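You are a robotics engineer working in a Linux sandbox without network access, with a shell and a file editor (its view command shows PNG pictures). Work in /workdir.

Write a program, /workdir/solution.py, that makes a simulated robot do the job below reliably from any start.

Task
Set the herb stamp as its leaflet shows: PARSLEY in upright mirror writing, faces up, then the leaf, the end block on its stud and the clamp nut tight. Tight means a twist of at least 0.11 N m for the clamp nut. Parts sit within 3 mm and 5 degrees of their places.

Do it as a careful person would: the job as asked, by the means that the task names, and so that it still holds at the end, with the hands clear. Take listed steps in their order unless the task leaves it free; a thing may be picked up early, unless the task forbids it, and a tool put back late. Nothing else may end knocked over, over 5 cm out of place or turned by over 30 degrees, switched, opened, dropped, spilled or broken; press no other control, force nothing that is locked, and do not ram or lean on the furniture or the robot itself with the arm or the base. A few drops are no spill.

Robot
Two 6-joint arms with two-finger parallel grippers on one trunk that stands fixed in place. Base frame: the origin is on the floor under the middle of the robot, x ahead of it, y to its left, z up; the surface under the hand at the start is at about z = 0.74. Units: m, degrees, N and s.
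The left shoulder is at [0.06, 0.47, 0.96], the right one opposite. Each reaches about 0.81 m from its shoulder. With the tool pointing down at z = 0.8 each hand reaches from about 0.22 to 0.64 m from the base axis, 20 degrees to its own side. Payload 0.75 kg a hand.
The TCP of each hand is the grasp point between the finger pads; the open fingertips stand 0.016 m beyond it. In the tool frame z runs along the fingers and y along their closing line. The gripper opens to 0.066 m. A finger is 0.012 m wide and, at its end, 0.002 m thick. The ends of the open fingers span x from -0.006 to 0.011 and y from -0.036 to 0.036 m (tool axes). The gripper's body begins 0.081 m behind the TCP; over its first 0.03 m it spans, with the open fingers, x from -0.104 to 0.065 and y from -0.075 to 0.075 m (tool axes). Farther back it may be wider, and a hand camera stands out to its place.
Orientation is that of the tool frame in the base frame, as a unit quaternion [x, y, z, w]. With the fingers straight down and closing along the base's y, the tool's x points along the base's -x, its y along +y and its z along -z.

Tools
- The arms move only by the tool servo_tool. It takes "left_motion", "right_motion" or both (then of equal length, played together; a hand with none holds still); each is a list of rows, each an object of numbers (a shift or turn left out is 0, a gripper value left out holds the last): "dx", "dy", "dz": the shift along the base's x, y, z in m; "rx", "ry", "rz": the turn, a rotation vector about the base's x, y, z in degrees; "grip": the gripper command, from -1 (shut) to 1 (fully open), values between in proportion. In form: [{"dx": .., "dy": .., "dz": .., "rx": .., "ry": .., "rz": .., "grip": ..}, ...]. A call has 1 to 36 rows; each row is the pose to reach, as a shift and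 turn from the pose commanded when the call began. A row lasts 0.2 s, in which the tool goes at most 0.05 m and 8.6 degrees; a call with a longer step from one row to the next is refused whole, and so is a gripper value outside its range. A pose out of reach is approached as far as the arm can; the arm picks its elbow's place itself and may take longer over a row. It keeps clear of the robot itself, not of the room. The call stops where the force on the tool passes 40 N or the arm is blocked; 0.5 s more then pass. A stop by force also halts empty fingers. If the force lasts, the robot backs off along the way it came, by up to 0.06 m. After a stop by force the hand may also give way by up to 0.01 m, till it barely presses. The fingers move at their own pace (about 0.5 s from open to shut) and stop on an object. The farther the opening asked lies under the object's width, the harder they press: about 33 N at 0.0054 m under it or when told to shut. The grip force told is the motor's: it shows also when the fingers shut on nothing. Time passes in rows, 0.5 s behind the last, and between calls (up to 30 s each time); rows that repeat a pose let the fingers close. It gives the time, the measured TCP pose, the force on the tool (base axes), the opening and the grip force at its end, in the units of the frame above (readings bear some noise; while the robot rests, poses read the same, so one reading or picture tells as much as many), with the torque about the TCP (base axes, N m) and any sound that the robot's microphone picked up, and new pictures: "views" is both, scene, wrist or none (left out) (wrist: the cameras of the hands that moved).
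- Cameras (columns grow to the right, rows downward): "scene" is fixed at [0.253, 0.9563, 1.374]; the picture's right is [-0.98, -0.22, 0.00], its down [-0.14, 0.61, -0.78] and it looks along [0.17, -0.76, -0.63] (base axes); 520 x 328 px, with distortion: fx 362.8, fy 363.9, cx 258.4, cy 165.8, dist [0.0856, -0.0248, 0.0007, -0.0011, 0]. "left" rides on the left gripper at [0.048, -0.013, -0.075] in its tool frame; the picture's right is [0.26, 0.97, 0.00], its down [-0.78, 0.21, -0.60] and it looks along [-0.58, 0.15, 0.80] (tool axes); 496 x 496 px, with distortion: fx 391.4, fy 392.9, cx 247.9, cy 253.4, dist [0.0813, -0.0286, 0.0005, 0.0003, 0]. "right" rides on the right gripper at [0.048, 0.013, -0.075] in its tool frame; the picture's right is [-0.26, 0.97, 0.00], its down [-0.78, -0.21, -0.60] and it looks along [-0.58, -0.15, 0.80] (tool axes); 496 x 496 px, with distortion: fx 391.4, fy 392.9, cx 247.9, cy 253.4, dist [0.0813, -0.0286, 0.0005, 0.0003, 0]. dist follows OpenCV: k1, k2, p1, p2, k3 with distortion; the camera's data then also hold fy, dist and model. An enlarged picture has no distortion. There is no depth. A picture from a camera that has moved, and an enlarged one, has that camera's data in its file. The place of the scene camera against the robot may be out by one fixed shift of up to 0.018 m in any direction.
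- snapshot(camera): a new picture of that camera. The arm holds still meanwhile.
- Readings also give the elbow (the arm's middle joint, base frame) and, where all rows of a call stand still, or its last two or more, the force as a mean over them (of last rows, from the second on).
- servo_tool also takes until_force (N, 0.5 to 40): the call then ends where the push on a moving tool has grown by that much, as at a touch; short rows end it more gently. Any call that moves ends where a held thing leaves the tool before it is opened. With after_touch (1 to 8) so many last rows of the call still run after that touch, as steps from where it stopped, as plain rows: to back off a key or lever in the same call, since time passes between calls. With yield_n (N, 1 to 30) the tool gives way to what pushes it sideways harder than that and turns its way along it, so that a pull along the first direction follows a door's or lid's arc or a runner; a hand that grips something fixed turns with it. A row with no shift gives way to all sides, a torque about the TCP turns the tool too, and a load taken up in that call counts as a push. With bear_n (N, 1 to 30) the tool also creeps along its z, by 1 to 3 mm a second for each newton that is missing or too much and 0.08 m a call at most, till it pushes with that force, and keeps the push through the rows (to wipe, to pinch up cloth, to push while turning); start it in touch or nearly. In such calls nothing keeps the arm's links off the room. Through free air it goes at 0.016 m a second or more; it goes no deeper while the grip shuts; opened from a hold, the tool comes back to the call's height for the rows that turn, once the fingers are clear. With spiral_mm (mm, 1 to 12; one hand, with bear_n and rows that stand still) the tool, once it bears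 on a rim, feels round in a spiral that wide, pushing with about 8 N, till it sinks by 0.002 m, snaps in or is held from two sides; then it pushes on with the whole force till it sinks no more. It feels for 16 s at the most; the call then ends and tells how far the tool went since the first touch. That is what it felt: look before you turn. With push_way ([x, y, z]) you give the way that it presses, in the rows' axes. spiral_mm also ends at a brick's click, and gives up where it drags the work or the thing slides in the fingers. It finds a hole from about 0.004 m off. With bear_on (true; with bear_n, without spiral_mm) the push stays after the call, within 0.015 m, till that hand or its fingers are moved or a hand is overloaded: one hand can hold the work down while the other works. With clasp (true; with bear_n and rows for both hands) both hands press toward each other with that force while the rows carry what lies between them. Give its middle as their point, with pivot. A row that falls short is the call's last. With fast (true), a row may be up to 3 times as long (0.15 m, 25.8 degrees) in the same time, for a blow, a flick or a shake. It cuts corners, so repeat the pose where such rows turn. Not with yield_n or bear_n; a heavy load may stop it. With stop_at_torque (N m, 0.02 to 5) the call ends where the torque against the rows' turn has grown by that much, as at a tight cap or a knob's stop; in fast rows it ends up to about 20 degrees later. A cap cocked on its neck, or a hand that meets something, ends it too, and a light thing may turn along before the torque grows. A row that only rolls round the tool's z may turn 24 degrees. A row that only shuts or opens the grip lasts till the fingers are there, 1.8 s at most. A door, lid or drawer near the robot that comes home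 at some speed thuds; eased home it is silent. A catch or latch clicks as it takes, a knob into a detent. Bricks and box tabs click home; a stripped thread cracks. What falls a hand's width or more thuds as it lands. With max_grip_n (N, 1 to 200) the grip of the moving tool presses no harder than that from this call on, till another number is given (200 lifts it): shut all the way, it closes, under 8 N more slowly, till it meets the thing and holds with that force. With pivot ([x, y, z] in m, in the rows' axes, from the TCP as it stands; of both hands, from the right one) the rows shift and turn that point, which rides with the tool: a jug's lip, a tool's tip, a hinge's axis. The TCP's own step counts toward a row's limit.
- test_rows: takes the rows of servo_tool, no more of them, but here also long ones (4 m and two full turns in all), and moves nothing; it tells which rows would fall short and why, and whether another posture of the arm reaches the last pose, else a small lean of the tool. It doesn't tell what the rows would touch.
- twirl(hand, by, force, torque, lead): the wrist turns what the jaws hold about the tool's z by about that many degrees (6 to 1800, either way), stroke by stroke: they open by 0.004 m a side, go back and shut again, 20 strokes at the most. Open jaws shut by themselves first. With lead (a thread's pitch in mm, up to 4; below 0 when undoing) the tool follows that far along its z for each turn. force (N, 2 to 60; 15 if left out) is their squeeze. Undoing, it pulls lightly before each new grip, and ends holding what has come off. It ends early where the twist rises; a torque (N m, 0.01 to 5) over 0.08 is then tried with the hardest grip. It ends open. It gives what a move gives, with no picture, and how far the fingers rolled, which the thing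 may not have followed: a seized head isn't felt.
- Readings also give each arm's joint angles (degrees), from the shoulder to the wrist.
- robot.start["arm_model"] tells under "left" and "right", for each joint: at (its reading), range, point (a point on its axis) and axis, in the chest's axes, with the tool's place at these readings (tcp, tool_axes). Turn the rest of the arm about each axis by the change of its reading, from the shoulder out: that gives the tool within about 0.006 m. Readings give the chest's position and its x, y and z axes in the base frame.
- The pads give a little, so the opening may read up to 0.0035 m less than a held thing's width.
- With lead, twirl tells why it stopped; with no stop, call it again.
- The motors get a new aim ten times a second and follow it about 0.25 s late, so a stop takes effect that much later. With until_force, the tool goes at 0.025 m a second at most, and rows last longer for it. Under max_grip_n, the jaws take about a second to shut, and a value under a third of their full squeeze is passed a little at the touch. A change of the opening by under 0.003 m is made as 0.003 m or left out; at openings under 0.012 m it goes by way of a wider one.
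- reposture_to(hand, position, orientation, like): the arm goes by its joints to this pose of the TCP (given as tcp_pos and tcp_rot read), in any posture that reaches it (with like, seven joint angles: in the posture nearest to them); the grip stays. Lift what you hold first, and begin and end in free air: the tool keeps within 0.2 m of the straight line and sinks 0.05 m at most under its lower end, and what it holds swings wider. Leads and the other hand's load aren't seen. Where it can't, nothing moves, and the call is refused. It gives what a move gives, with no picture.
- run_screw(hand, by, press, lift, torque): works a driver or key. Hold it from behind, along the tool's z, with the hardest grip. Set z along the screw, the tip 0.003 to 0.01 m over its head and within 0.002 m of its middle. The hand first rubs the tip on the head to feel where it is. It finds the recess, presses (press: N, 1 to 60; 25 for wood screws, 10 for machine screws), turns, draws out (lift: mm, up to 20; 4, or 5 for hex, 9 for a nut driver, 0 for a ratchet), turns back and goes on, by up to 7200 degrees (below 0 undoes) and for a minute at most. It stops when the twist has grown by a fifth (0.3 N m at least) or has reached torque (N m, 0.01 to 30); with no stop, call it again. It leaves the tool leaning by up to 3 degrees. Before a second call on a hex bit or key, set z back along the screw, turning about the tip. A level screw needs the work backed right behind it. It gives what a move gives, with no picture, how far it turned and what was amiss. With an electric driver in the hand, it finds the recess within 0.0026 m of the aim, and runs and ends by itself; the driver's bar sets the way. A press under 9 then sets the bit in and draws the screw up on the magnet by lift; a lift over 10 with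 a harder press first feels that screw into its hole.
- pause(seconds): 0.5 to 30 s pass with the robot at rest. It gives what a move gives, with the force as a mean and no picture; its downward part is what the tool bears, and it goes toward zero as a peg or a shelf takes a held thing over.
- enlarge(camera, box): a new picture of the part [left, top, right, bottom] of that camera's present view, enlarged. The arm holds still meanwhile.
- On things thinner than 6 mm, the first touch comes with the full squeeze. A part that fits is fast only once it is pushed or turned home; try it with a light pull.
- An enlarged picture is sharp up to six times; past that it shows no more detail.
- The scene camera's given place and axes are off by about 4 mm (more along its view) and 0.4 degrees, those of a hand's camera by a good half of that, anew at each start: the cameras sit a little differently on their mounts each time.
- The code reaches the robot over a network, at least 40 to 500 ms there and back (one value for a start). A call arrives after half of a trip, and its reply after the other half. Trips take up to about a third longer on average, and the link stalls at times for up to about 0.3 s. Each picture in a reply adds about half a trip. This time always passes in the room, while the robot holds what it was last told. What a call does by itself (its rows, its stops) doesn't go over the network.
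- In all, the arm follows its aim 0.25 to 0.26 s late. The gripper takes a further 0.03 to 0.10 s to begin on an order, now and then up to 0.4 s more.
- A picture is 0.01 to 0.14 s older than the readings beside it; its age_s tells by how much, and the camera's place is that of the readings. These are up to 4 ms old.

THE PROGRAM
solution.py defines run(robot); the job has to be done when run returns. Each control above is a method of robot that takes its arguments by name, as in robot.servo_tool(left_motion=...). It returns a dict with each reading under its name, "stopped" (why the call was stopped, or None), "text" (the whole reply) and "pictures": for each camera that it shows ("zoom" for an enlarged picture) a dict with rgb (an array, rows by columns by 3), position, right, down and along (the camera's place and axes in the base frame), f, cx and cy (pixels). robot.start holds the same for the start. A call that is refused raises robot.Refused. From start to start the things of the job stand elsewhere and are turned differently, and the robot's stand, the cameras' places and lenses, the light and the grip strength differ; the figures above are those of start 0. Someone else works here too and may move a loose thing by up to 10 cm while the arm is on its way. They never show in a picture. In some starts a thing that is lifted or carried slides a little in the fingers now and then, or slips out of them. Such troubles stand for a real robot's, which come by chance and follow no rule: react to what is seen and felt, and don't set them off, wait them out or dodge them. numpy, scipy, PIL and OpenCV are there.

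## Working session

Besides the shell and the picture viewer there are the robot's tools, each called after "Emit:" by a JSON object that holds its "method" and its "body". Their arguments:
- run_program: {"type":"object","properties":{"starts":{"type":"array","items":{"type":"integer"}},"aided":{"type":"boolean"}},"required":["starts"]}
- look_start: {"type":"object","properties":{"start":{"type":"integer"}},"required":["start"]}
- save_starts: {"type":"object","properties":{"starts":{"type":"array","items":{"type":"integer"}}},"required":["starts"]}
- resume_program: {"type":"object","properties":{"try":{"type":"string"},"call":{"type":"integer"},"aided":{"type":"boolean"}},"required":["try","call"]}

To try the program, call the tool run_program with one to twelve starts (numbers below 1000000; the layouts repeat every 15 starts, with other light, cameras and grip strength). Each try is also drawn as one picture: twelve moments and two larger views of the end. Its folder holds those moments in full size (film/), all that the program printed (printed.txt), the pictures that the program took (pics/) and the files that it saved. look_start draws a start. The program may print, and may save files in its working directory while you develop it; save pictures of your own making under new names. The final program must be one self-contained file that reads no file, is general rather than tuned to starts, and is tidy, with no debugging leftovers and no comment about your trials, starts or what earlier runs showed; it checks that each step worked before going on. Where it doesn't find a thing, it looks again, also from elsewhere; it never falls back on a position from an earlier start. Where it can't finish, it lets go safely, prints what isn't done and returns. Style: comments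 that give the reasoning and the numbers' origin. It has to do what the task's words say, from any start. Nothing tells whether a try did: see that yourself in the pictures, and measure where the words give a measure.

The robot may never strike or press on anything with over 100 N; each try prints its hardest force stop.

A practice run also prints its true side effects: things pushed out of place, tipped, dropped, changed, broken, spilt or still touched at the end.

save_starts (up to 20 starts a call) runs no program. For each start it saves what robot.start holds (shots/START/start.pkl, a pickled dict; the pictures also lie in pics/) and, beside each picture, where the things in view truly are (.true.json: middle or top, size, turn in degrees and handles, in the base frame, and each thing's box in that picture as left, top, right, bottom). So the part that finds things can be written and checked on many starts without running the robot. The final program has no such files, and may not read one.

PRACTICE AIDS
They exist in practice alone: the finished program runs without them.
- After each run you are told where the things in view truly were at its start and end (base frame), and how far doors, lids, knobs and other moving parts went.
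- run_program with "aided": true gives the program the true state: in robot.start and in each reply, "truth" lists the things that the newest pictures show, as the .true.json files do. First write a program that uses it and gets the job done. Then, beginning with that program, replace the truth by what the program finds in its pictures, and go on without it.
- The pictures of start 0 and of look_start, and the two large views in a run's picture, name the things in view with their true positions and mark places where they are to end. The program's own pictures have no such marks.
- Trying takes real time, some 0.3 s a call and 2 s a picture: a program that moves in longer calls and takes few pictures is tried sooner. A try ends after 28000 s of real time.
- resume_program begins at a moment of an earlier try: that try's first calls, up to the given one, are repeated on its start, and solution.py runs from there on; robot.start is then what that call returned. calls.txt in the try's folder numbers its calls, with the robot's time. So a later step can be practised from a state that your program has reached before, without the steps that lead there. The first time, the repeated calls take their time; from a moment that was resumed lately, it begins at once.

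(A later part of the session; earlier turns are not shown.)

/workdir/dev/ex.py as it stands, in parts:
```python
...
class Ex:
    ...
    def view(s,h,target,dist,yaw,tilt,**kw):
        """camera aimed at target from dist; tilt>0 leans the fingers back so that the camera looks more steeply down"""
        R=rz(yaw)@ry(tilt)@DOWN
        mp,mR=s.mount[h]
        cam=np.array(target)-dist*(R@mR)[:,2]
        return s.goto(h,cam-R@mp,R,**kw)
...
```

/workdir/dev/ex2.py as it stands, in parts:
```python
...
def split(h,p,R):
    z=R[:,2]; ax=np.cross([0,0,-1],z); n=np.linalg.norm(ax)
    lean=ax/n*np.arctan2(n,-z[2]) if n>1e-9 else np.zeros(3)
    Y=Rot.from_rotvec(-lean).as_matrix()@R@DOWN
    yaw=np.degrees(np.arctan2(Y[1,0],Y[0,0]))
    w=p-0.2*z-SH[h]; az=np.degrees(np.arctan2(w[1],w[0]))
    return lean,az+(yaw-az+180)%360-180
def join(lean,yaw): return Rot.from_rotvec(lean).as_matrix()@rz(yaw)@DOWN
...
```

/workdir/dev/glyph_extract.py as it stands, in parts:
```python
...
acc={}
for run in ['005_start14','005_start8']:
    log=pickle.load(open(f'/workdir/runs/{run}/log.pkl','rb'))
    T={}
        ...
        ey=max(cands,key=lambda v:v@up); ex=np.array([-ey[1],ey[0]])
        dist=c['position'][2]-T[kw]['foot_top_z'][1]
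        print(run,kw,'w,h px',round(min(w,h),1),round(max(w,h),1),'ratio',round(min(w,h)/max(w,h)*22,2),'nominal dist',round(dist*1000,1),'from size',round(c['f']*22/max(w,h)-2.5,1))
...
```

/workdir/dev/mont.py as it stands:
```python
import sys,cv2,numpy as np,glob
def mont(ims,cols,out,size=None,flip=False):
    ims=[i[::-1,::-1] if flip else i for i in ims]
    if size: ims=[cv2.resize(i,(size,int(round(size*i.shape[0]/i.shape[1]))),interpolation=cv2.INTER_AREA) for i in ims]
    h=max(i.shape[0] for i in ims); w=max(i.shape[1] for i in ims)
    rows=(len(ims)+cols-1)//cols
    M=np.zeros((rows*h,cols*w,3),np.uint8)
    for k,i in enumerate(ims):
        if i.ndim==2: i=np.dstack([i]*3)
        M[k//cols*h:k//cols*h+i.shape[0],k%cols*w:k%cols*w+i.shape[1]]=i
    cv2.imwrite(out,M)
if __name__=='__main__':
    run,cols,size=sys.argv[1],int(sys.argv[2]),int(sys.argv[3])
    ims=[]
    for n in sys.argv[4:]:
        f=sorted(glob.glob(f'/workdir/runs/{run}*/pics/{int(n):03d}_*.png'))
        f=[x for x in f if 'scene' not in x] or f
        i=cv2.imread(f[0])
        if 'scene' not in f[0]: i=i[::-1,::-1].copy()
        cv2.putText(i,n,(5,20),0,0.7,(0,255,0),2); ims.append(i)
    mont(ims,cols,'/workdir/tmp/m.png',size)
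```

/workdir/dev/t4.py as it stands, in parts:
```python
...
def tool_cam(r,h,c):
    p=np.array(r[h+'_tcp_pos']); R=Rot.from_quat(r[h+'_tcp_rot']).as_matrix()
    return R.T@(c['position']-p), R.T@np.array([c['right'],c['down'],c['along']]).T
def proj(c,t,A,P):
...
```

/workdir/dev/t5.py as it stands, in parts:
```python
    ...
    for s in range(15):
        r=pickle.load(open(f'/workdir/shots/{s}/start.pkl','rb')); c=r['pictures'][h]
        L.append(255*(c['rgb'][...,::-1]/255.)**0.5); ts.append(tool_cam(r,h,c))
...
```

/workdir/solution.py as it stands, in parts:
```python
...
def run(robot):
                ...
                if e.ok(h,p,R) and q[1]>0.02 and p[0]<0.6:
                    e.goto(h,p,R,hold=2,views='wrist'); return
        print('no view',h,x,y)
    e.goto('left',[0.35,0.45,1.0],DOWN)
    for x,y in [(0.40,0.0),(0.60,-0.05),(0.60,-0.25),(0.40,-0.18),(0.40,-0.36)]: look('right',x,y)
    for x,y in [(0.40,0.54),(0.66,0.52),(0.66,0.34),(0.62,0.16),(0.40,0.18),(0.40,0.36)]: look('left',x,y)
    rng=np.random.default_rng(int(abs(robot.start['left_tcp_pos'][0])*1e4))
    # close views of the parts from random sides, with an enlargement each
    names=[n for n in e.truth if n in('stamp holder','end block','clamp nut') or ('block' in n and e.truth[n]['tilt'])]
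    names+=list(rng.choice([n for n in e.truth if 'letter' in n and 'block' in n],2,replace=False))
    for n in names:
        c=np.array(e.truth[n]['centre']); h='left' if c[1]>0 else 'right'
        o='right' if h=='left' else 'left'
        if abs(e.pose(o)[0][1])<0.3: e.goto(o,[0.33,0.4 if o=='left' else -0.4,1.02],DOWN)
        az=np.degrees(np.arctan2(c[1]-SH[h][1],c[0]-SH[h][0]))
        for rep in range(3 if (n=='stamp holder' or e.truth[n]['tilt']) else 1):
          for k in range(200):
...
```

View /workdir/tmp/m.png

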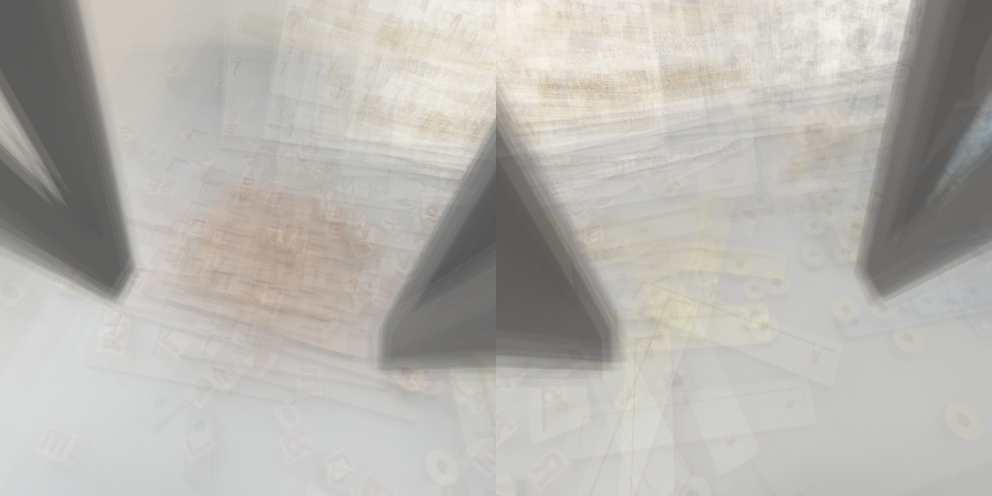

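```bash
mkdir -p /workdir/src; cd /workdir/src; cat > 10_geometry.py <<'EOF'
import itertools

import cv2
import numpy as np
from scipy.spatial.transform import Rotation

# ---------------------------------------------------------------------------------------------
# Geometry. Lengths are in millimetres and angles in degrees; poses are 4 x 4 matrices.
# ---------------------------------------------------------------------------------------------

EX, EY, EZ = np.eye(3)
TABLE = 740.0


def unit(v):
    return v / np.maximum(np.linalg.norm(v, axis=-1, keepdims=True), 1e-12)


def turn(rotvec):
    return Rotation.from_rotvec(rotvec, degrees=True).as_matrix()


def rotvec_of(R):
    return Rotation.from_matrix(R).as_rotvec(degrees=True)


def frame(R=None, p=(0, 0, 0)):
    T = np.eye(4)
    if R is not None:
        T[:3, :3] = R
    T[:3, 3] = p
    return T


def shift(x=0.0, y=0.0, z=0.0):
    return frame(None, (x, y, z))


def inverse(T):
    return frame(T[:3, :3].T, -T[:3, :3].T @ T[:3, 3])


def apply(T, points):
    return np.asarray(points, float) @ T[:3, :3].T + T[:3, 3]


def wrap(angle):
    return (angle + 180.0) % 360.0 - 180.0


def heading(v):
    return np.degrees(np.arctan2(v[1], v[0]))


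def angle_between(a, b):
    return np.degrees(np.arccos(np.clip(unit(a) @ unit(b), -1, 1)))


def swing(a, b):
    """The least rotation that takes direction a to direction b, as a rotation vector."""
    return unit(np.cross(a, b)) * angle_between(a, b)


def flat_distance(a, b):
    return float(np.hypot(a[0] - b[0], a[1] - b[1]))


def corners(low, high):
    return np.array(list(itertools.product(*zip(low, high))), float)


def behind_box(points, eye, low, high):
    """Which points the box hides from the eye (all in the box's own axes)."""
    way = eye - points
    way = np.where(np.abs(way) < 1e-9, 1e-9, way)
    a, b = (np.asarray(low) - points) / way, (np.asarray(high) - points) / way
    enter, leave = np.minimum(a, b).max(1), np.maximum(a, b).min(1)
    return leave > np.maximum(enter, 0)
EOF
cat > 20_view.py <<'EOF'


# ---------------------------------------------------------------------------------------------
# Pictures
# ---------------------------------------------------------------------------------------------

def blur(image, sigma):
    return cv2.GaussianBlur(image, (0, 0), sigma)


def disc(radius):
    return cv2.getStructuringElement(cv2.MORPH_ELLIPSE, (2 * int(radius) + 1,) * 2)


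def ramp(x, zero, one):
    return np.clip((x - zero) / (one - zero), 0, 1).astype(np.float32)


def sample(image, uv):
    """The image's values at the places uv, of any shape (..., 2); zero outside it."""
    flat = np.asarray(uv, np.float32).reshape(-1, 2)
    count = len(flat)
    grid = np.resize(flat, (count // 1024 + 1, 1024, 2))
    values = cv2.remap(image, grid, None, cv2.INTER_LINEAR).reshape(-1, *image.shape[2:])
    return values[:count].reshape(np.shape(uv)[:-1] + image.shape[2:])


def blobs(mask):
    """Each connected patch of the mask, as an array of its pixels (column, row)."""
    count, labels, stats, _ = cv2.connectedComponentsWithStats(mask.astype(np.uint8))
    for k in range(1, count):
        x, y, w, h = stats[k, :4]
        yield np.argwhere(labels[y:y + h, x:x + w] == k)[:, ::-1] + (x, y)


class View:
    """A white-balanced pinhole picture, its camera's pose, and where it shows the room."""

    def __init__(self, rgb, f, centre, pose, clear):
        self.rgb, self.f, self.centre, self.pose, self.clear = rgb, f, np.array(centre), pose, clear
        self.eye = pose[:3, 3]
        self.maps = {}

    def project(self, points):
        local = (np.asarray(points) - self.eye) @ self.pose[:3, :3]
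        return self.f * local[..., :2] / np.maximum(local[..., 2:], 1.0) + self.centre

    def ray(self, uv):
        uv = (np.asarray(uv, float) - self.centre) / self.f
        return unit(np.concatenate([uv, np.ones_like(uv[..., :1])], -1) @ self.pose[:3, :3].T)

    def on_level(self, uv, z):
        """Where the rays through uv meet the height z."""
        way = self.ray(uv)
        return self.eye + way * (z - self.eye[2]) / np.minimum(way[..., 2:], -0.05)

    def scale_at(self, point):
        """Pixels per millimetre."""
        return self.f / np.linalg.norm(point - self.eye)

    def shows(self, points):
        return sample(self.clear, self.project(points)) > 0.99

    def patch(self, point, radius, scale):
        """The view turned toward the point and cut to that radius, at so many pixels per mm."""
        axes = turn(swing(self.pose[:3, 2], point - self.eye)) @ self.pose[:3, :3]
        half = int(radius * scale)
        patch = View(None, scale * np.linalg.norm(point - self.eye), (half, half),
                     frame(axes, self.eye), None)
        lens = [np.array([[v.f, 0, v.centre[0]], [0, v.f, v.centre[1]], [0, 0, 1]])
                for v in (self, patch)]
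        warp = lens[0] @ self.pose[:3, :3].T @ axes @ np.linalg.inv(lens[1])
        shrink = self.scale_at(point) / scale
        source = blur(self.rgb, 0.4 * shrink) if shrink > 1.5 else self.rgb
        size, flags = (2 * half + 1,) * 2, cv2.INTER_LINEAR | cv2.WARP_INVERSE_MAP
        patch.rgb = cv2.warpPerspective(source, warp, size, flags=flags,
                                        borderMode=cv2.BORDER_REPLICATE)
        patch.clear = cv2.warpPerspective(self.clear, warp, size, flags=flags)
        return patch

    def map(self, stuff):
        """How much each pixel looks like "red", "wood", "brass" or "dark", from 0 to 1."""
        if not self.maps:
            r, g, b = np.log(blur(self.rgb, 0.7) + 10).transpose(2, 0, 1)
            self.maps = {"r-g": r - g, "g-b": g - b, "light": (r + g + b) / 3}
        if stuff not in self.maps:
            self.maps[stuff] = STUFFS[stuff](self.maps["r-g"], self.maps["g-b"], self.maps["light"])
        return self.maps[stuff]


STUFFS = {
    "red": lambda rg, gb, light: ramp(rg - 0.7 * np.maximum(gb, 0), 0.15, 0.5),
    "wood": lambda rg, gb, light: ramp(rg + gb, 0.12, 0.5),
    "brass": lambda rg, gb, light: ramp(gb, 0.25, 0.9),
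    "dark": lambda rg, gb, light: -light * 1.5,
}
EOF
cat > 30_fit.py <<'EOF'


# ---------------------------------------------------------------------------------------------
# Fitting a shape's edges to a picture
# ---------------------------------------------------------------------------------------------

# An edge is the RIM of a thing against what lies behind it, a CREASE between two of its faces,
# the outline of a red GLYPH, or the lip of a dark HOLE.
RIM, CREASE, GLYPH, HOLE = range(4)
# Brightness and two colour differences; the latter count more, as shadows leave them alone.
CHANNELS = np.array([[0.33, 0.8, 0.0], [0.34, -0.8, 0.8], [0.33, 0.0, -0.8]], np.float32)


def edge_points(at, along, outward, kind):
    """Edges are held as rows of: place (3), direction (3), the way out of the thing (3), kind."""
    at = np.atleast_2d(at)
    columns = [np.broadcast_to(v, at.shape) for v in (at, along, outward)]
    return np.hstack(columns + [np.full((len(at), 1), kind)])


def line_edge(a, b, outward, kind, step):
    a, b = np.asarray(a, float), np.asarray(b, float)
    count = max(1, int(round(np.linalg.norm(b - a) / step)))
    share = (np.arange(count)[:, None] + 0.5) / count
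    return edge_points(a + (b - a) * share, unit(b - a), outward, kind)


def box_edges(low, high, eye, step, rounding=0.0, trim=1.0):
    """The edges of a box with rounded edges that the eye sees; trim spares the corners."""
    low, high = np.asarray(low, float), np.asarray(high, float)
    middle, half, axes, found = (low + high) / 2, (high - low) / 2, np.eye(3), []
    for k, si, sj in itertools.product(range(3), (-1, 1), (-1, 1)):
        i, j = (k + 1) % 3, (k + 2) % 3
        ni, nj = si * axes[i], sj * axes[j]
        core = middle + ni * (half[i] - rounding) + nj * (half[j] - rounding)
        facing = int((eye - core) @ ni > rounding) + int((eye - core) @ nj > rounding)
        if facing == 0:
            continue
        outward = unit(ni + nj)
        if facing == 1:
            graze = unit(np.cross(axes[k], eye - core))
            outward = graze * np.sign(graze @ outward)
        core, reach = core + rounding * outward, axes[k] * (half[k] - trim)
        found.append(line_edge(core - reach, core + reach, outward, (RIM, CREASE)[facing - 1], step))
    return np.vstack(found)


def circle_edge(centre, radius, kind, step):
    angle = np.linspace(0, 2 * np.pi, max(12, int(2 * np.pi * radius / step)), endpoint=False)
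    outward = np.stack([np.cos(angle), np.sin(angle), 0 * angle], 1)
    return edge_points(centre + radius * outward, np.cross(EZ, outward), outward, kind)


def cylinder_edges(x, radius, foot, top, eye, step):
    """The seen edges of an upright cylinder about (x, 0), looked at from above."""
    toward = (eye - (x, 0, 0)) * (1, 1, 0)
    lid, base = (circle_edge(np.array([x, 0, z]), radius, RIM, step) for z in (top, foot))
    near = lid[:, 6:9] @ toward > radius
    lid[near, 9] = CREASE
    found = [lid, base[near]]
    if np.linalg.norm(toward) > 1.5 * radius:
        aside = np.degrees(np.arccos(radius / np.linalg.norm(toward)))
        for sign in (-1, 1):
            outward = turn(EZ * sign * aside) @ unit(toward)
            side = radius * outward + (x, 0, 0)
            found.append(line_edge(side + EZ * foot, side + EZ * top, outward, RIM, step))
    return np.vstack(found)


def edges_in_picture(view, pose, edges):
    """Places in the room, places in the picture, and outward unit normals in the picture."""
    points = apply(pose, edges[:, :3])
    uv = view.project(points)
    along = view.project(points + 0.1 * edges[:, 3:6] @ pose[:3, :3].T) - uv
    outward = view.project(points + 0.1 * edges[:, 6:9] @ pose[:3, :3].T) - uv
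    normal = unit(along[:, ::-1] * (1, -1))
    normal *= np.where((normal * outward).sum(1) < 0, -1, 1)[:, None]
    return points, uv, normal


def seen_edges(view, shape, pose, step, screens=()):
    """The shape's edge points that neither the fingers nor the screens (shape, pose) hide."""
    edges = shape.edges(apply(inverse(pose), view.eye), step)
    points = apply(pose, edges[:, :3])
    seen = view.shows(points)
    for other, other_pose in screens:
        back = inverse(other_pose)
        seen &= ~behind_box(apply(back, points), apply(back, view.eye),
                            other.low - 0.4, other.high + 0.4)
    return edges[seen], float(seen.mean())


def find_steps(view, uv, normal, kind, reach):
    """Along each normal, the offset in pixels to the likeliest colour step, and its clearness."""
    offsets = np.arange(-np.ceil(reach) - 1.5, np.ceil(reach) + 1.51, 0.5)
    spots = uv[:, None] + offsets[:, None] * normal[:, None]
    beside = normal[:, None, ::-1] * (1, -1)
    profile = sum(sample(view.rgb, spots + k * beside) for k in (-1.5, 0, 1.5)) / 3
    change = (profile[:, 4:] - profile[:, :-4]) / (profile.mean((1, 2))[:, None, None] + 20)
    offsets = offsets[2:-2]
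    strength = np.linalg.norm(change @ CHANNELS, axis=2)
    strength[kind == GLYPH] = np.maximum(change[kind == GLYPH, :, 1], 0)
    strength[kind == HOLE] = np.maximum(change[kind == HOLE].mean(2), 0)
    strength *= sample(view.clear, spots[:, 2:-2]) > 0.5
    left, mid, right = strength[:, :-2], strength[:, 1:-1], strength[:, 2:]
    merit = (mid >= left) * (mid > right) * mid / (mid + 0.25)
    best = np.argmax(merit * np.exp(-0.7 * (offsets[1:-1] / reach) ** 2), axis=1)
    left, mid, right, merit = (v[np.arange(len(uv)), best] for v in (left, mid, right, merit))
    nudge = 0.25 * (left - right) / np.minimum(left - 2 * mid + right, -1e-6)
    return offsets[1:-1][best] + np.clip(nudge, -0.3, 0.3), ramp(mid, 0.02, 0.15) * (merit > 0)


class Fit:
    """A shape's pose in one picture. support is the share of its seen edges that were found."""

    def __init__(self, shape, pose, support=0.0, seen=0.0, by_kind=(0, 0, 0, 0)):
        self.shape, self.pose, self.support, self.seen = shape, pose, support, seen
        self.by_kind = by_kind


def fit_shape(view, shape, pose, slack, prior=None, reach=5.0, screens=()):
    """Moves the pose till the shape's edges lie on the picture's.

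    slack is how far the pose may stray from the prior, as standard deviations along and about
    the base axes (6 numbers), or as a whole covariance matrix."""
    prior = pose if prior is None else prior
    slack = np.asarray(slack, float)
    stiffness = np.linalg.inv(slack if slack.ndim == 2 else np.diag(slack ** 2))
    step = max(shape.step, 3.0 / view.scale_at(pose[:3, 3]))
    for reach in (reach, reach, 0.6 * reach + 0.8, 0.3 * reach + 1.4, 2.0, 2.0):
        edges, seen = seen_edges(view, shape, pose, step, screens)
        if len(edges) < 12:
            return Fit(shape, pose)
        points, uv, normal = edges_in_picture(view, pose, edges)
        offset, clearness = find_steps(view, uv, normal, edges[:, 9], reach)
        # How each point's offset changes as the shape shifts and turns about its own origin.
        push = np.stack([((view.project(points + 0.1 * e) - uv) * normal).sum(1) * 10
                         for e in (EX, EY, EZ)], 1)
        slope = np.hstack([push, np.radians(np.cross(points - pose[:3, 3], push))])
        stray = np.r_[pose[:3, 3] - prior[:3, 3], rotvec_of(pose[:3, :3] @ prior[:3, :3].T)]
        # Neighbouring points share their errors, so each counts as if it were a pixel uncertain.
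        trust = clearness * np.where(edges[:, 9] == CREASE, shape.crease_trust, 1.0)
        move = np.zeros(6)
        for width in (reach, 0.6 * reach, 0.4 * reach):
            weight = trust / (1 + ((offset - slope @ move) / width) ** 2) ** 2
            move = np.linalg.solve(slope.T @ (slope * weight[:, None]) + stiffness,
                                   slope.T @ (weight * offset) - stiffness @ stray)
        pose = frame(turn(move[3:]) @ pose[:3, :3], pose[:3, 3] + move[:3])
    hit = clearness * np.exp(-0.5 * ((offset - slope @ move) / 0.9) ** 2)
    by_kind = [hit[edges[:, 9] == k].sum() / max((edges[:, 9] == k).sum(), 1) for k in range(4)]
    return Fit(shape, pose, float(hit.mean()), seen, by_kind)
EOF
cd ../dev; cat > fing.py <<'EOF'
import pickle,cv2,numpy as np
from t4 import *
ims=[]
log=pickle.load(open('/workdir/runs/006_start14/log.pkl','rb'))
seen=set(); items=[]
for n,kw,r in log:
    c=(r.get('pictures') or {}).get('left')
    if c is not None and round(r['left_gripper_width'],3) not in seen or (c is not None and abs(r['left_gripper_width']-0.021)<0.001 and len(items)<5):
        seen.add(round(r['left_gripper_width'],3)); items.append((r,c))
    if c is not None: print(np.round(tool_cam(r,'left',c)[0]*1000,1),end='')
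for r,c in [items[i] for i in (0,1,3)]:
    K=np.array([[c['f'],0,c['cx']],[0,c['fy'],c['cy']],[0,0,1]])
    im=cv2.undistort(c['rgb'][...,::-1].copy(),K,c['dist']); im=(255*(im/255.)**0.5).astype(np.uint8)
    for k in range(0,496,50): cv2.line(im,(k,0),(k,496),(0,200,0),1); cv2.line(im,(0,k),(496,k),(0,200,0),1)
    print(r['left_gripper_width']); ims.append(im)
mont(ims,3,'/workdir/tmp/m.png')
EOF
python3 fing.py
```

```text
[ 47.2 -10.8 -75.3][ 46.9 -11.2 -75.7][ 47.8 -10.5 -75.5][ 47.7 -10.9 -75.2][ 47.8 -10.6 -75.1][ 47.6 -10.7 -75. ][ 46.5 -11.3 -75.4][ 46.3 -11.3 -75.1][ 46.2 -11.3 -75.2][ 46.5 -11.1 -75.3][ 47.4 -14.4 -75.2][ 47.1 -14.6 -75.4][ 47.3 -14.7 -75.4][ 47.  -14.3 -75.4][ 48.9 -14.4 -75.4][ 48.6 -14.4 -75.2][ 48.8 -14.4 -75.6][ 48.8 -14.  -75.7]0.066
0.0461
0.0211
```

View /workdir/tmp/m.png

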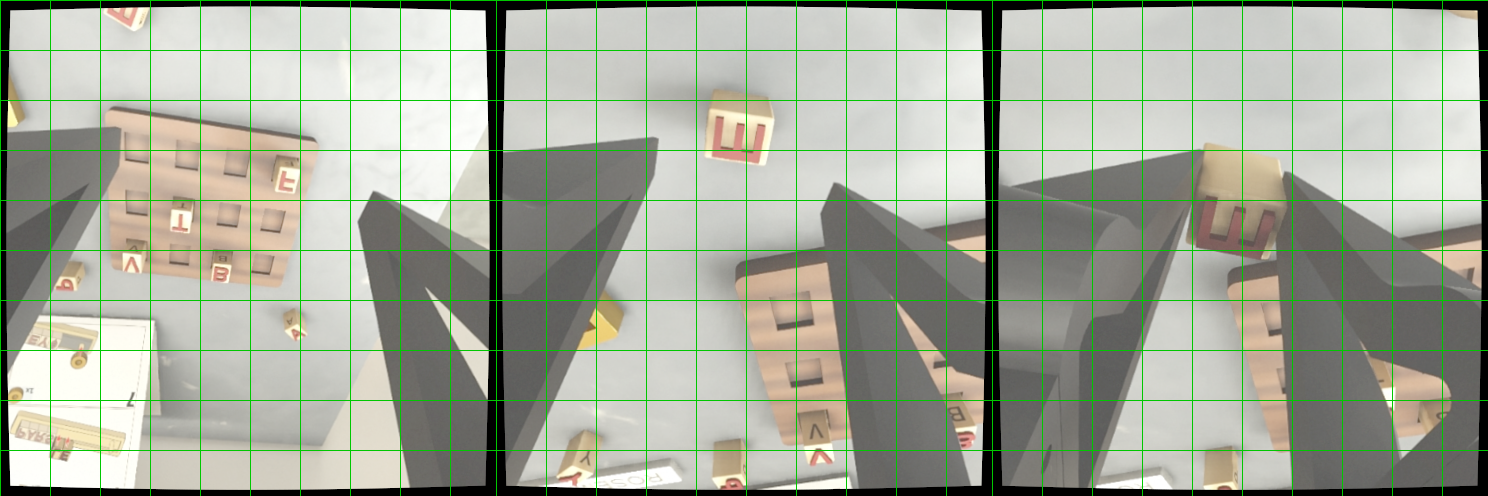

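```bash
cd /workdir/src; cat > 40_shapes.py <<'EOF'


# ---------------------------------------------------------------------------------------------
# The shapes, measured in enlarged pictures. Each has its origin in the middle of its underside
# and the axes that it has in the finished stamp: x from the stud toward the P, y the letters' up.
# ---------------------------------------------------------------------------------------------

# Outlines of the raised faces as seen from above, in tenths of a millimetre; "|" begins a hole.
# T, F, V and B belong on the letter board and are here so that they aren't taken for others.
GLYPHS = {
    "P": "-51,71 -62,58 -68,39 -67,15 -59,-3 -46,-15 -24,-25 33,-25 33,-83 68,-83 68,83 -16,83 "
         "-39,78 | -31,40 -24,50 -9,55 33,55 33,3 -9,2 -16,4 -26,11 -31,18 -33,31",
    "A": "-18,84 -72,-84 -41,-84 -28,-40 28,-40 41,-84 72,-84 18,84 | 0,52 20,-14 -20,-14",
    "R": "71,83 -23,83 -45,75 -57,64 -62,53 -65,42 -65,29 -62,15 -56,4 -46,-7 -31,-13 -72,-83 "
         "-35,-83 1,-20 38,-20 38,-83 71,-83 | -29,44 -19,53 -9,55 38,55 38,8 -14,9 -22,12 -30,23",
    "S": "-41,78 -57,64 -63,55 -65,41 -33,37 -29,47 -23,53 -8,58 7,58 18,55 26,49 29,42 28,34 "
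         "25,28 16,22 -40,8 -54,1 -63,-9 -70,-23 -69,-45 -65,-58 -54,-70 -41,-77 -20,-83 17,-83 "
         "31,-80 49,-72 58,-65 65,-55 70,-39 37,-33 32,-45 25,-52 12,-57 -11,-57 -20,-56 -30,-51 "
         "-35,-45 -37,-37 -35,-28 -23,-17 31,-5 45,2 55,11 61,23 63,44 58,60 49,70 38,77 20,83 "
         "-15,84",
    "L": "62,83 26,83 26,-55 -62,-55 -62,-83 62,-83",
    "E": "-62,83 -62,55 32,55 32,14 -55,14 -55,-13 32,-13 32,-56 -68,-56 -68,-83 68,-83 68,83",
    "Y": "-72,83 -17,-14 -17,-83 17,-83 17,-14 72,83 37,83 0,13 -37,83",
    "leaf": "0,98 -22,82 -39,62 -51,37 -55,10 -51,-14 -43,-34 -29,-54 -8,-72 -8,-96 8,-96 8,-72 "
            "29,-54 43,-34 51,-14 55,10 51,37 39,62 22,82",
    "T": "-71,83 -71,55 -18,55 -18,-83 18,-83 18,55 71,55 71,83",
    "F": "-61,83 -61,55 26,55 26,5 -59,5 -59,-22 26,-22 26,-83 61,-83 61,83",
    "V": "-72,83 -16,-83 16,-83 72,83 38,83 0,-46 -38,83",
    "B": "71,83 -21,82 -41,77 -56,66 -62,50 -62,28 -52,12 -36,5 -54,-2 -67,-14 -72,-27 -71,-49 "
         "-66,-61 -58,-69 -46,-77 -19,-83 71,-83 | -36,-25 -27,-14 -12,-10 37,-11 37,-56 -18,-56 "
         "-30,-50 -36,-42 | -27,45 -18,53 -8,56 37,56 37,17 -13,17 -21,21 -27,29",
}


class Block:
    """A wooden block with a raised red face. With no name it is the bare block."""
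    stuff, step, crease_trust = "wood", 1.0, 0.3
    body, relief, rounding = 27.0, 2.5, 1.0
    low, high = np.array([-8.5, -11.0, 0.0]), np.array([8.5, 11.0, 29.5])

    def __init__(self, name=None):
        self.name = name
        self.face = np.zeros((240, 240), np.float32)
        if name is None:
            return
        rings = [np.array([p.split(",") for p in ring.split()], int)
                 for ring in GLYPHS[name].split("|")]
        cv2.fillPoly(self.face, [ring + 120 for ring in rings], 1.0)
        self.sides = []
        for number, ring in enumerate(rings):
            sign = np.sign(cv2.contourArea(ring.astype(np.float32), True)) * (-1 if number else 1)
            ring = np.c_[ring / 10, np.zeros(len(ring))]
            self.sides += [(a, b, sign * np.cross(unit(b - a), EZ))
                           for a, b in zip(ring, np.roll(ring, -1, 0))]
        self.outlines = {}

    def raised(self, xy):
        return sample(self.face, xy * 10 + 120)

    def behind_face(self, points, eye):
        way = (eye - points) / np.maximum(eye[2] - points[:, 2:], 1.0)
        rise = self.body + self.relief * np.linspace(0.2, 1, 5)[:, None, None] - points[:, 2:]
        return (self.raised((points + way * rise)[..., :2]) > 0.5).any(0)

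    def edges(self, eye, step):
        box = box_edges(self.low, (*self.high[:2], self.body), eye, step, self.rounding, 1.5)
        if self.name is None or eye[2] < self.body + self.relief:
            return box
        key = round(step, 1)
        if key not in self.outlines:
            self.outlines[key] = np.vstack([line_edge(*side, GLYPH, key) for side in self.sides])
        # Red meets wood at the top of a flank that faces away, and at the foot of one that shows.
        outline = self.outlines[key].copy()
        shows = ((eye - outline[:, :3]) * outline[:, 6:9]).sum(1) > 0
        outline[:, 2] = np.where(shows, self.body, self.body + self.relief)
        way = (eye - outline[:, :3]) / (eye[2] - outline[:, 2:3])
        beyond = outline[:, :3] + 0.5 * outline[:, 6:9] + way * (self.body - outline[:, 2:3])
        outline = outline[~self.behind_face(beyond, eye)]
        return np.vstack([box[~self.behind_face(box[:, :3], eye)], outline])


class EndBlock:
    name, stuff, step, crease_trust = "end block", "dark", 1.5, 0.5
    rounding, hole_x, hole = 0.8, -14.0, 4.6
    low, high = np.array([-26.0, -11.0, 0.0]), np.array([26.0, 11.0, 16.0])

    def edges(self, eye, step):
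        found = [box_edges(self.low, self.high, eye, step, self.rounding, 1.5)]
        for z, seen in ((0, eye[2] < -20), (self.high[2], eye[2] > self.high[2] + 20)):
            if seen:
                found.append(circle_edge(np.array([self.hole_x, 0, z]), self.hole, HOLE, step / 2))
        return np.vstack(found)


class Nut:
    stuff, step, crease_trust = "brass", 1.2, 0.5

    def __init__(self, name, radius, height, hole):
        self.name, self.radius, self.height, self.hole = name, radius, height, hole
        self.low, self.high = np.array([-radius, -radius, 0]), np.array([radius, radius, height])

    def edges(self, eye, step):
        return np.vstack([cylinder_edges(0, self.radius, 0, self.height, eye, step),
                          circle_edge(EZ * self.height, self.hole, CREASE, step)])


class Holder:
    name, stuff, step, crease_trust = "holder", "brass", 2.0, 0.7
    half_length, half_width, rim, floor = 103.0, 19.0, 14.0, 7.0
    channel_x0, channel_x1, channel_half = -95.0, 95.0, 11.5
    stud_x, stud_radius, stud_top = -82.0, 4.0, 35.0
    low, high = np.array([-103.0, -19.0, 0.0]), np.array([103.0, 19.0, 14.0])

    def edges(self, eye, step):
        size = np.array([self.half_length, self.half_width, self.rim])
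        outer = box_edges(size * (-1, -1, 0), size, eye, step, trim=4.0)
        found = [outer[np.abs(outer[:, 5]) < 0.5]]
        ring = np.array([[self.channel_x0, -self.channel_half, 0], [self.channel_x1, -self.channel_half, 0],
                         [self.channel_x1, self.channel_half, 0], [self.channel_x0, self.channel_half, 0]])
        for a, b in zip(ring, np.roll(ring, -1, 0)):
            inward = np.cross(EZ, unit(b - a))
            # Only a wall that faces the eye makes edges: rim and floor have the same sheen.
            if (eye - a) @ inward > 0.04 * np.linalg.norm(eye - (a + b) / 2):
                found += [line_edge(a + EZ * z, b + EZ * z, inward, CREASE, step)
                          for z in (self.rim, self.floor)]
        found = np.vstack(found)
        reach = np.array([self.stud_radius, self.stud_radius, 0])
        foot = np.array([self.stud_x, 0, self.floor])
        found = found[~behind_box(found[:, :3], eye, foot - reach, foot + reach + EZ * (self.stud_top - self.floor))]
        stud = cylinder_edges(self.stud_x, self.stud_radius, self.floor, self.stud_top, eye, step / 2)
        stud[:, 9] = CREASE
        return np.vstack([found, stud[stud[:, 2] > self.floor + 1]])


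BLOCKS = {name: Block(name) for name in GLYPHS}
BARE_BLOCK, END_BLOCK, HOLDER = Block(), EndBlock(), Holder()
# The clay extruder's thumb nuts look alike but are larger.
NUT, THUMB_NUT = Nut("clamp nut", 13.0, 12.0, 5.2), Nut("thumb nut", 14.0, 15.0, 5.2)
EOF
cd ../dev; cat > lib.py <<'EOF'
"""development: loads the program's sections into one namespace, and reads logs"""
import glob,pickle,os,sys
for _f in sorted(glob.glob('/workdir/src/[0-9]*.py')):
    exec(compile(open(_f).read(),_f,'exec'))
from mont import mont
from scipy.optimize import least_squares
def load(run):
    return pickle.load(open(sorted(glob.glob(f'/workdir/runs/{run}*/log.pkl'))[0],'rb'))
def raw_view(c):
    rgb=c['rgb']; clear=np.ones(rgb.shape[:2],np.float32)
    if 'dist' in c:
        K=np.array([[c['f'],0,c['cx']],[0,c['fy'],c['cy']],[0,0,1]]); K2=K.copy(); K2[1,1]=c['f']
        rgb=cv2.undistort(rgb,K,c['dist'],None,K2); clear=cv2.undistort(clear,K,c['dist'],None,K2)
    A=Rotation.from_matrix(np.array([c['right'],c['down'],c['along']]).T).as_matrix()
    return View(rgb.astype(np.float32),c['f'],(c['cx'],c['cy']),frame(A,c['position']*1000),clear)
def shape_of(name):
    if name.startswith('letter') and name.endswith('block'): return BLOCKS[name.split()[1].upper()]
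    return {'leaf block':BLOCKS['leaf'],'end block':END_BLOCK,'clamp nut':NUT,'thumb nut':THUMB_NUT,'stamp holder':HOLDER}.get(name)
def true_pose(t):
    return frame(turn(EZ*t['yaw']),(t['centre'][0]*1000,t['centre'][1]*1000,t['foot_top_z'][0]*1000))
def draw(view,fits,zoom=1,step=None):
    im=cv2.resize(np.clip(view.rgb[...,::-1],0,255).astype(np.uint8),None,fx=zoom,fy=zoom,interpolation=cv2.INTER_CUBIC)
    for f in fits:
        e,_=seen_edges(view,f.shape,f.pose,step or max(f.shape.step,4/zoom/view.scale_at(f.pose[:3,3])))
        for uv,k in zip(view.project(apply(f.pose,e[:,:3])),e[:,9]):
            cv2.circle(im,tuple(np.round(((uv+0.5)*zoom-0.5)*4).astype(int).tolist()),4,[(0,255,0),(255,0,255),(255,255,0),(0,255,255)][int(k)],-1,cv2.LINE_AA,2)
    return im
def calibrate(items,names,rounds=4,reach=3,free=(1,1,1,1,1,1),slack=(30,30,30,10,10,10)):
    """items: [view, shape, pose]; names: [(object, attribute)] shared numbers to refine"""
    for it in range(rounds):
        H=np.eye(len(names))*1e-2; g=np.zeros(len(names)); sup=[]
        for item in items:
            v,s,T=item[:3]
            f=fit_shape(v,s,T,slack,reach=reach); T=item[2]=f.pose; sup.append(f.support)
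            eye=apply(inverse(T),v.eye); st=max(s.step,3/v.scale_at(T[:3,3]))
            e=s.edges(eye,st); ok=v.shows(apply(T,e[:,:3]))
            P,uv,n=edges_in_picture(v,T,e); off,cl=find_steps(v,uv,n,e[:,9],reach)
            w=cl*ok/(1+(off/(0.5*reach))**2)**2
            push=np.stack([((v.project(P+0.1*a)-uv)*n).sum(1)*10 for a in (EX,EY,EZ)],1)
            J=np.hstack([push,np.radians(np.cross(P-T[:3,3],push))]); Jp=[]
            for o,a in names:
                x=getattr(o,a); col=np.zeros(len(e))
                for d in (1e-4,-1e-4):
                    setattr(o,a,x+d); e2=s.edges(eye,st); setattr(o,a,x)
                    if len(e2)==len(e): col=((v.project(apply(T,e2[:,:3]))-uv)*n).sum(1)/d; break
                Jp.append(np.where(np.abs(col)>200,0,col))
            Jp=np.array(Jp).T; A=J.T@(J*w[:,None])+np.diag(1/np.array(slack,float)**2); B=J.T@(Jp*w[:,None])
            H+=Jp.T@(Jp*w[:,None])-B.T@np.linalg.solve(A,B); g+=Jp.T@(w*off)-B.T@np.linalg.solve(A,J.T@(w*off))
        d=np.linalg.solve(H,g)
        for (o,a),x in zip(names,d): setattr(o,a,getattr(o,a)+x)
        print(' '.join('%s=%.2f(%.2f)'%(a,getattr(o,a),s) for (o,a),s in zip(names,np.sqrt(np.diag(np.linalg.inv(H))))),'support %.2f'%np.mean(sup))
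def shift_search(v,s,T,radius=14):
    """crude: slide the shape in the picture to where the most edge strength is"""
    c=apply(T,(s.low+s.high)/2); p=v.patch(c,np.linalg.norm(s.high-s.low)/2+radius+5,2.0)
    e,_=seen_edges(p,s,T,1.5); P,uv,n=edges_in_picture(p,T,e)
    m=blur(p.map(s.stuff),1.5); g=np.dstack([cv2.Sobel(m,-1,1,0),cv2.Sobel(m,-1,0,1)])
    k=e[:,9]==RIM
    if k.sum()<5: return T
    D=np.array(list(itertools.product(np.arange(-2*radius,2*radius+1,1.5),repeat=2)))
    sc=np.tanh(-(sample(g,uv[k][None]+D[:,None])*n[k]).sum(2)*2).mean(1); d=D[np.argmax(sc)]/2
    return frame(T[:3,:3],T[:3,3]+p.pose[:3,:2]@d)
def noted(runs):
    for run in runs:
        log=load(run); T={}
        for i,(n,kw,r) in enumerate(log):
            for t in r.get('truth') or []: T[t['name']]=t
            if n=='note':
                z=log[i+1][2].get('pictures',{}).get('zoom') if log[i+1:] and log[i+1][0]=='enlarge' else None
                yield run,T[kw],list(log[i-1][2]['pictures'].values())[0],z
EOF
cat > cal1.py <<'EOF'
from lib import *
runs=['007_start%d/'%s for s in (0,2,5,7,10,13)]
runs=[r[:-1] for r in runs]
def load(run): return pickle.load(open(f'/workdir/runs/{run}/log.pkl','rb'))
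import lib; lib.load=load
G={}
for run,t,c,z in noted(runs+['005_start14','005_start8']):
    s=shape_of(t['name'])
    if t['tilt'] or (run[:3]=='005' and s.stuff=='wood'): continue
    v=raw_view(z or c)
    T=shift_search(v,s,true_pose(t))
    T=fit_shape(v,s,T,(20,20,6,2,2,4),reach=10).pose
    G.setdefault(type(s).__name__,[]).append([v,s,T])
calibrate(G['Block'],[(Block,'body'),(Block,'relief'),(Block,'rounding')],reach=5)
calibrate(G['EndBlock'],[(EndBlock,'rounding'),(EndBlock,'hole_x'),(EndBlock,'hole')],reach=8)
calibrate(G['Nut'],[(NUT,'height'),(NUT,'hole')],reach=6,slack=(30,30,30,1,1,1))
calibrate(G['Holder'],[(Holder,a) for a in 'half_width rim floor channel_x0 channel_x1 channel_half stud_x stud_radius stud_top'.split()],rounds=8,reach=4)
ims=[]
for k,n in (('Block',3),('EndBlock',3),('Nut',2),('Holder',4)):
    for v,s,T in G[k][:n]:
        p=v.patch(apply(T,(s.low+s.high)/2),np.linalg.norm(s.high-s.low)*0.55,350/np.linalg.norm(s.high-s.low))
        ims.append(draw(p,[Fit(s,T)]))
mont(ims,4,'/workdir/tmp/m.png')
EOF
python3 cal1.py
```

```text
body=27.19(0.08) relief=2.54(0.03) rounding=0.77(0.05) support 0.72
body=27.25(0.08) relief=2.57(0.03) rounding=0.66(0.05) support 0.73
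body=27.29(0.08) relief=2.60(0.03) rounding=0.57(0.05) support 0.74
body=27.24(0.08) relief=2.61(0.03) rounding=0.56(0.05) support 0.74
rounding=0.90(0.05) hole_x=-13.40(0.04) hole=4.64(0.02) support 0.72
rounding=0.96(0.04) hole_x=-12.88(0.04) hole=4.68(0.02) support 0.74
rounding=0.83(0.04) hole_x=-12.50(0.03) hole=4.77(0.01) support 0.75
rounding=0.77(0.04) hole_x=-12.31(0.02) hole=4.80(0.01) support 0.77
height=12.57(0.07) hole=5.36(0.01) support 0.74
height=12.85(0.07) hole=5.37(0.01) support 0.84
height=12.97(0.07) hole=5.38(0.01) support 0.85
height=13.02(0.08) hole=5.38(0.01) support 0.86
half_width=18.97(0.02) rim=14.13(0.07) floor=6.84(0.08) channel_x0=-95.55(0.10) channel_x1=94.52(0.14) channel_half=11.43(0.02) stud_x=-82.34(0.08) stud_radius=3.97(0.02) stud_top=35.03(0.16) support 0.67
half_width=18.95(0.02) rim=14.13(0.07) floor=6.76(0.08) channel_x0=-96.00(0.10) channel_x1=93.88(0.12) channel_half=11.36(0.02) stud_x=-82.75(0.07) stud_radius=3.89(0.02) stud_top=34.85(0.17) support 0.70
half_width=18.93(0.02) rim=14.11(0.07) floor=6.71(0.08) channel_x0=-96.33(0.09) channel_x1=93.41(0.11) channel_half=11.38(0.02) stud_x=-82.98(0.07) stud_radius=3.84(0.02) stud_top=34.82(0.17) support 0.71
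half_width=18.92(0.02) rim=14.11(0.07) floor=6.73(0.08) channel_x0=-96.51(0.08) channel_x1=93.12(0.10) channel_half=11.35(0.02) stud_x=-83.11(0.07) stud_radius=3.81(0.02) stud_top=34.84(0.17) support 0.72
half_width=18.91(0.02) rim=14.06(0.07) floor=6.68(0.08) channel_x0=-96.67(0.09) channel_x1=92.94(0.10) channel_half=11.37(0.02) stud_x=-83.15(0.07) stud_radius=3.79(0.02) stud_top=34.82(0.17) support 0.73
half_width=18.90(0.02) rim=14.02(0.07) floor=6.64(0.08) channel_x0=-96.88(0.09) channel_x1=92.93(0.10) channel_half=11.40(0.02) stud_x=-83.17(0.07) stud_radius=3.78(0.02) stud_top=34.85(0.17) support 0.71
half_width=18.92(0.02) rim=14.00(0.07) floor=6.59(0.08) channel_x0=-97.26(0.09) channel_x1=92.90(0.09) channel_half=11.44(0.02) stud_x=-83.15(0.07) stud_radius=3.77(0.02) stud_top=34.91(0.17) support 0.72
half_width=18.92(0.02) rim=14.02(0.07) floor=6.61(0.08) channel_x0=-97.50(0.08) channel_x1=92.90(0.09) channel_half=11.43(0.02) stud_x=-83.17(0.07) stud_radius=3.77(0.02) stud_top=35.00(0.17) support 0.72
```

View /workdir/tmp/m.png

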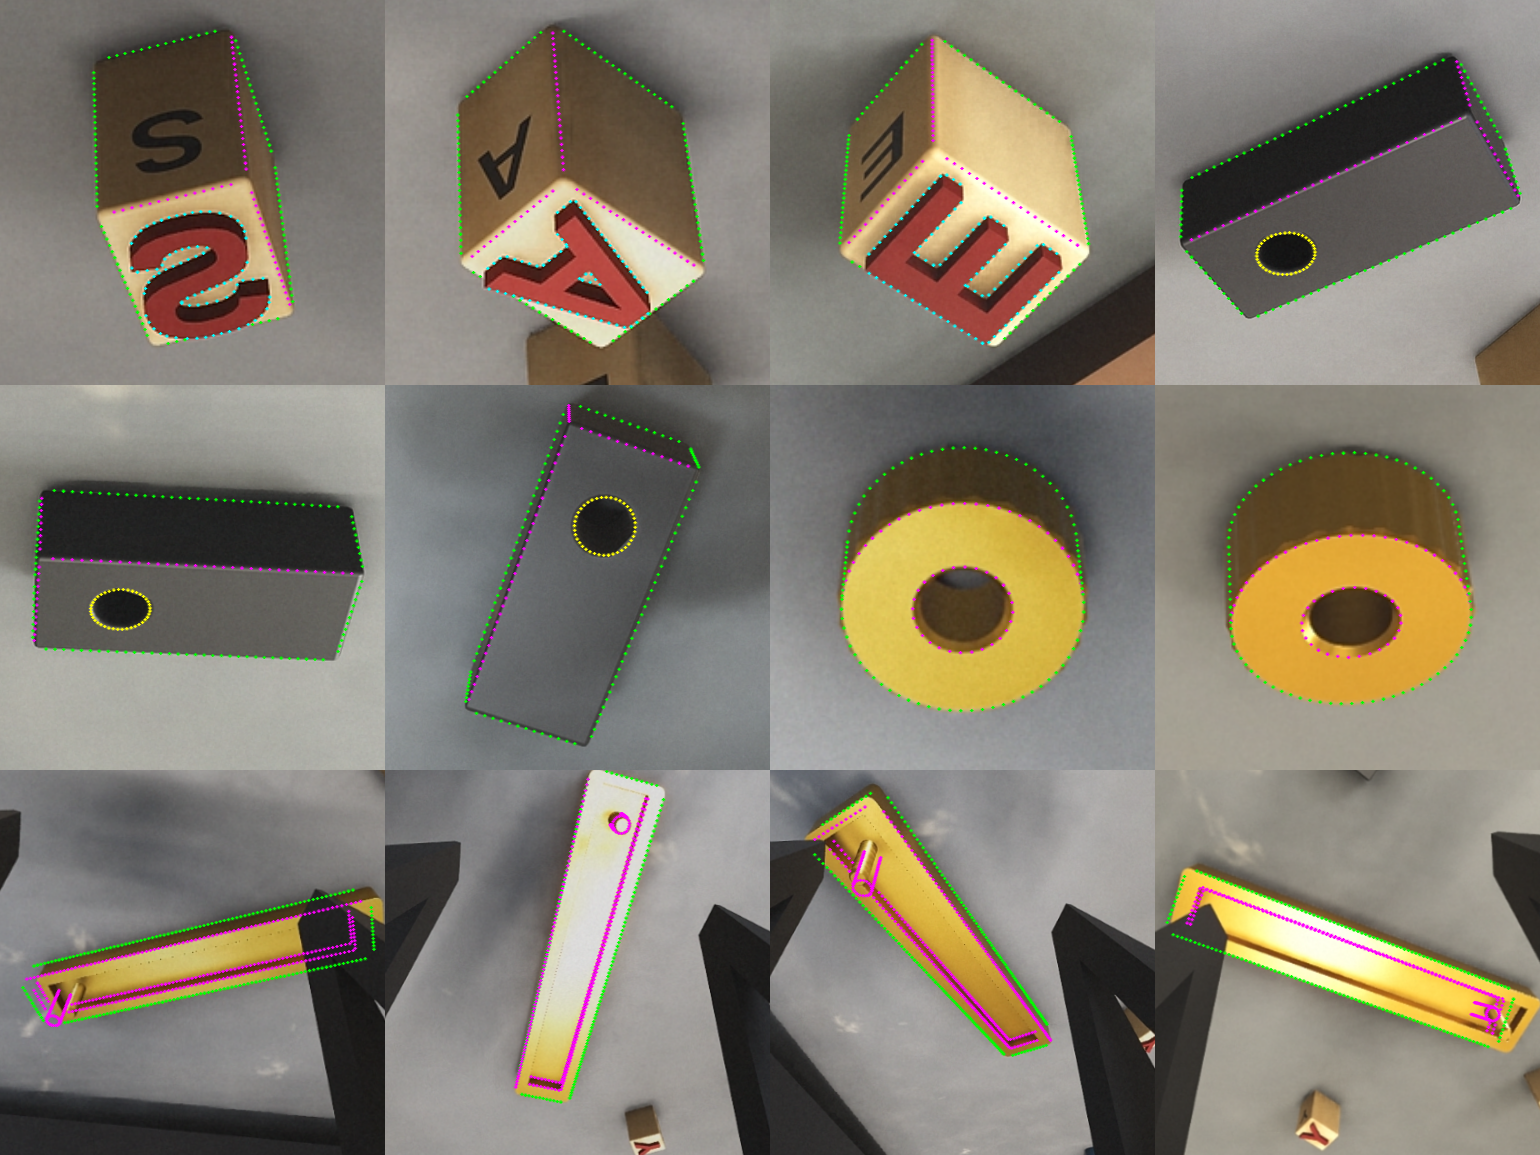

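```bash
cd /workdir/dev; cat > cal2.py <<'EOF'
from lib import *
MR={'left':Rotation.from_matrix([[0.2565,-0.7754,-0.577],[0.9666,0.2058,0.153],[0.0002,-0.597,0.8023]]).as_matrix()}
MR['right']=np.diag([1,-1,1])@MR['left']@np.diag([-1,1,1])
MT={'left':np.array([48,-12.5,-75.1]),'right':np.array([48,12.5,-75.1])}
def segs(x,w):
    N=np.array([x[0],w/2+x[1],x[2]]); F=np.array([x[3],w/2+x[4],x[5]])
    dn=np.array([x[6],x[7],-1]); df=np.array([x[8],x[9],-1])
    out=[]
    for s in (1,-1):
        m=np.array([1,s,1])
        out+=[((N+(F-N)*0.15)*m,(N+(F-N)*0.85)*m),((N+dn*2)*m,(N+dn*16)*m),((F+df*2)*m,(F+df*35)*m)]
    return out
items=[]
def add(key,h,r):
    v=raw_view(r['pictures'][h]); items.append((key,h,v,r[h+'_gripper_width']*1000))
for s in range(15):
    r=pickle.load(open(f'/workdir/shots/{s}/start.pkl','rb'))
    for h in ('left','right'): add((s,h),h,r)
n46=0
for n,kw,r in load('006_start14'):
    if 'left' in (r.get('pictures') or {}) and 0.03<r['left_gripper_width']<0.05: add((14,'left'),'left',r)
keys=sorted({i[0] for i in items})
x=np.array([10.5,0.5,13.5,0,0,13.5,0.25,0.45,-0.15,0]); t=np.zeros((len(keys),3))
def proj(v,h,tt,P):
    C=(P-MT[h]-tt)@MR[h]; return v.f*C[:,:2]/C[:,2:]+v.centre
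S=np.linspace(0,1,10)[:,None]
for reach in (14,14,10,8,6,4,3,3):
    obs=[]
    for key,h,v,w in items:
        k=keys.index(key); o=[]
        for a,b in segs(x,w):
            uv=proj(v,h,t[k],a+(b-a)*S); d=unit(uv[-1]-uv[0]); n=np.tile([d[1],-d[0]],(10,1))
            off,cl=find_steps(v,uv,n,np.zeros(10),reach); o.append((uv+off[:,None]*n,n[0],cl*(sample(v.clear,uv)>0.99)))
        obs.append(o)
    def res(z):
        xx,tt=z[:10],z[10:].reshape(-1,3); R=[]
        for (key,h,v,w),o in zip(items,obs):
            for (a,b),(q,n,cl) in zip(segs(xx,w),o):
                R.append(((proj(v,h,tt[keys.index(key)],a+(b-a)*S)-q)@n)*cl)
        return np.r_[np.concatenate(R),tt.ravel()/3]
    sol=least_squares(res,np.r_[x,t.ravel()],loss='soft_l1',max_nfev=5); x,t=sol.x[:10],sol.x[10:].reshape(-1,3)
    print(reach,x.round(2),np.sqrt(np.mean(sol.fun**2)).round(2),np.median(np.abs(sol.fun)).round(2))
print(t.std(0).round(2),np.abs(t).max(0).round(2))
ims=[]
for key,h,v,w in [items[0],items[3],items[-1]]:
    im=v.rgb[...,::-1].astype(np.uint8).copy()
    for a,b in segs(x,w):
        for uv in proj(v,h,t[keys.index(key)],a+(b-a)*S): cv2.circle(im,tuple(np.round(uv).astype(int).tolist()),1,(0,255,0),-1)
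    ims.append(im)
mont(ims,3,'/workdir/tmp/m.png')
print(dict(zip(keys,t.round(2).tolist()))[(14,'left')],dict(zip(keys,t.round(2).tolist()))[(0,'left')],MR['left'].round(4),rotvec_of(MR['left']))
EOF
python3 cal2.py
```

```text
14 [ 1.100e+01 -9.000e-01  1.429e+01 -1.000e-02 -1.350e+00  1.405e+01
  3.000e-02  1.120e+00 -3.400e-01  1.600e-01] 5.16 2.65
14 [10.71 -0.53 14.27  0.62 -0.67 14.13  0.39 -0.22 -0.37  0.12] 3.78 1.5
10 [10.67 -0.58 14.29  0.63 -0.65 14.16  0.32 -0.22 -0.5   0.14] 2.97 1.36
8 [10.67 -0.58 14.29  0.63 -0.65 14.16  0.32 -0.22 -0.5   0.14] 2.73 1.35
6 [10.67 -0.58 14.29  0.63 -0.65 14.16  0.32 -0.22 -0.5   0.14] 2.15 1.09
4 [10.32 -0.55 14.33  0.55 -0.71 14.31  0.43 -0.23 -0.32  0.09] 1.57 0.52
3 [ 9.79 -0.18 15.21  0.03 -0.42 15.01  0.43 -0.24 -0.27  0.08] 1.18 0.32
3 [ 9.8  -0.18 15.22  0.03 -0.4  15.01  0.4  -0.23 -0.4   0.11] 0.93 0.36
[1.21 1.11 1.25] [2.38 2.58 2.73]
[-0.15, 0.92, -2.73] [0.09, 0.69, -1.42] [[ 2.565e-01 -7.754e-01 -5.770e-01]
 [ 9.666e-01  2.058e-01  1.530e-01]
 [ 2.000e-04 -5.970e-01  8.023e-01]] [-31.17108536 -23.99034141  72.4034803 ]
```

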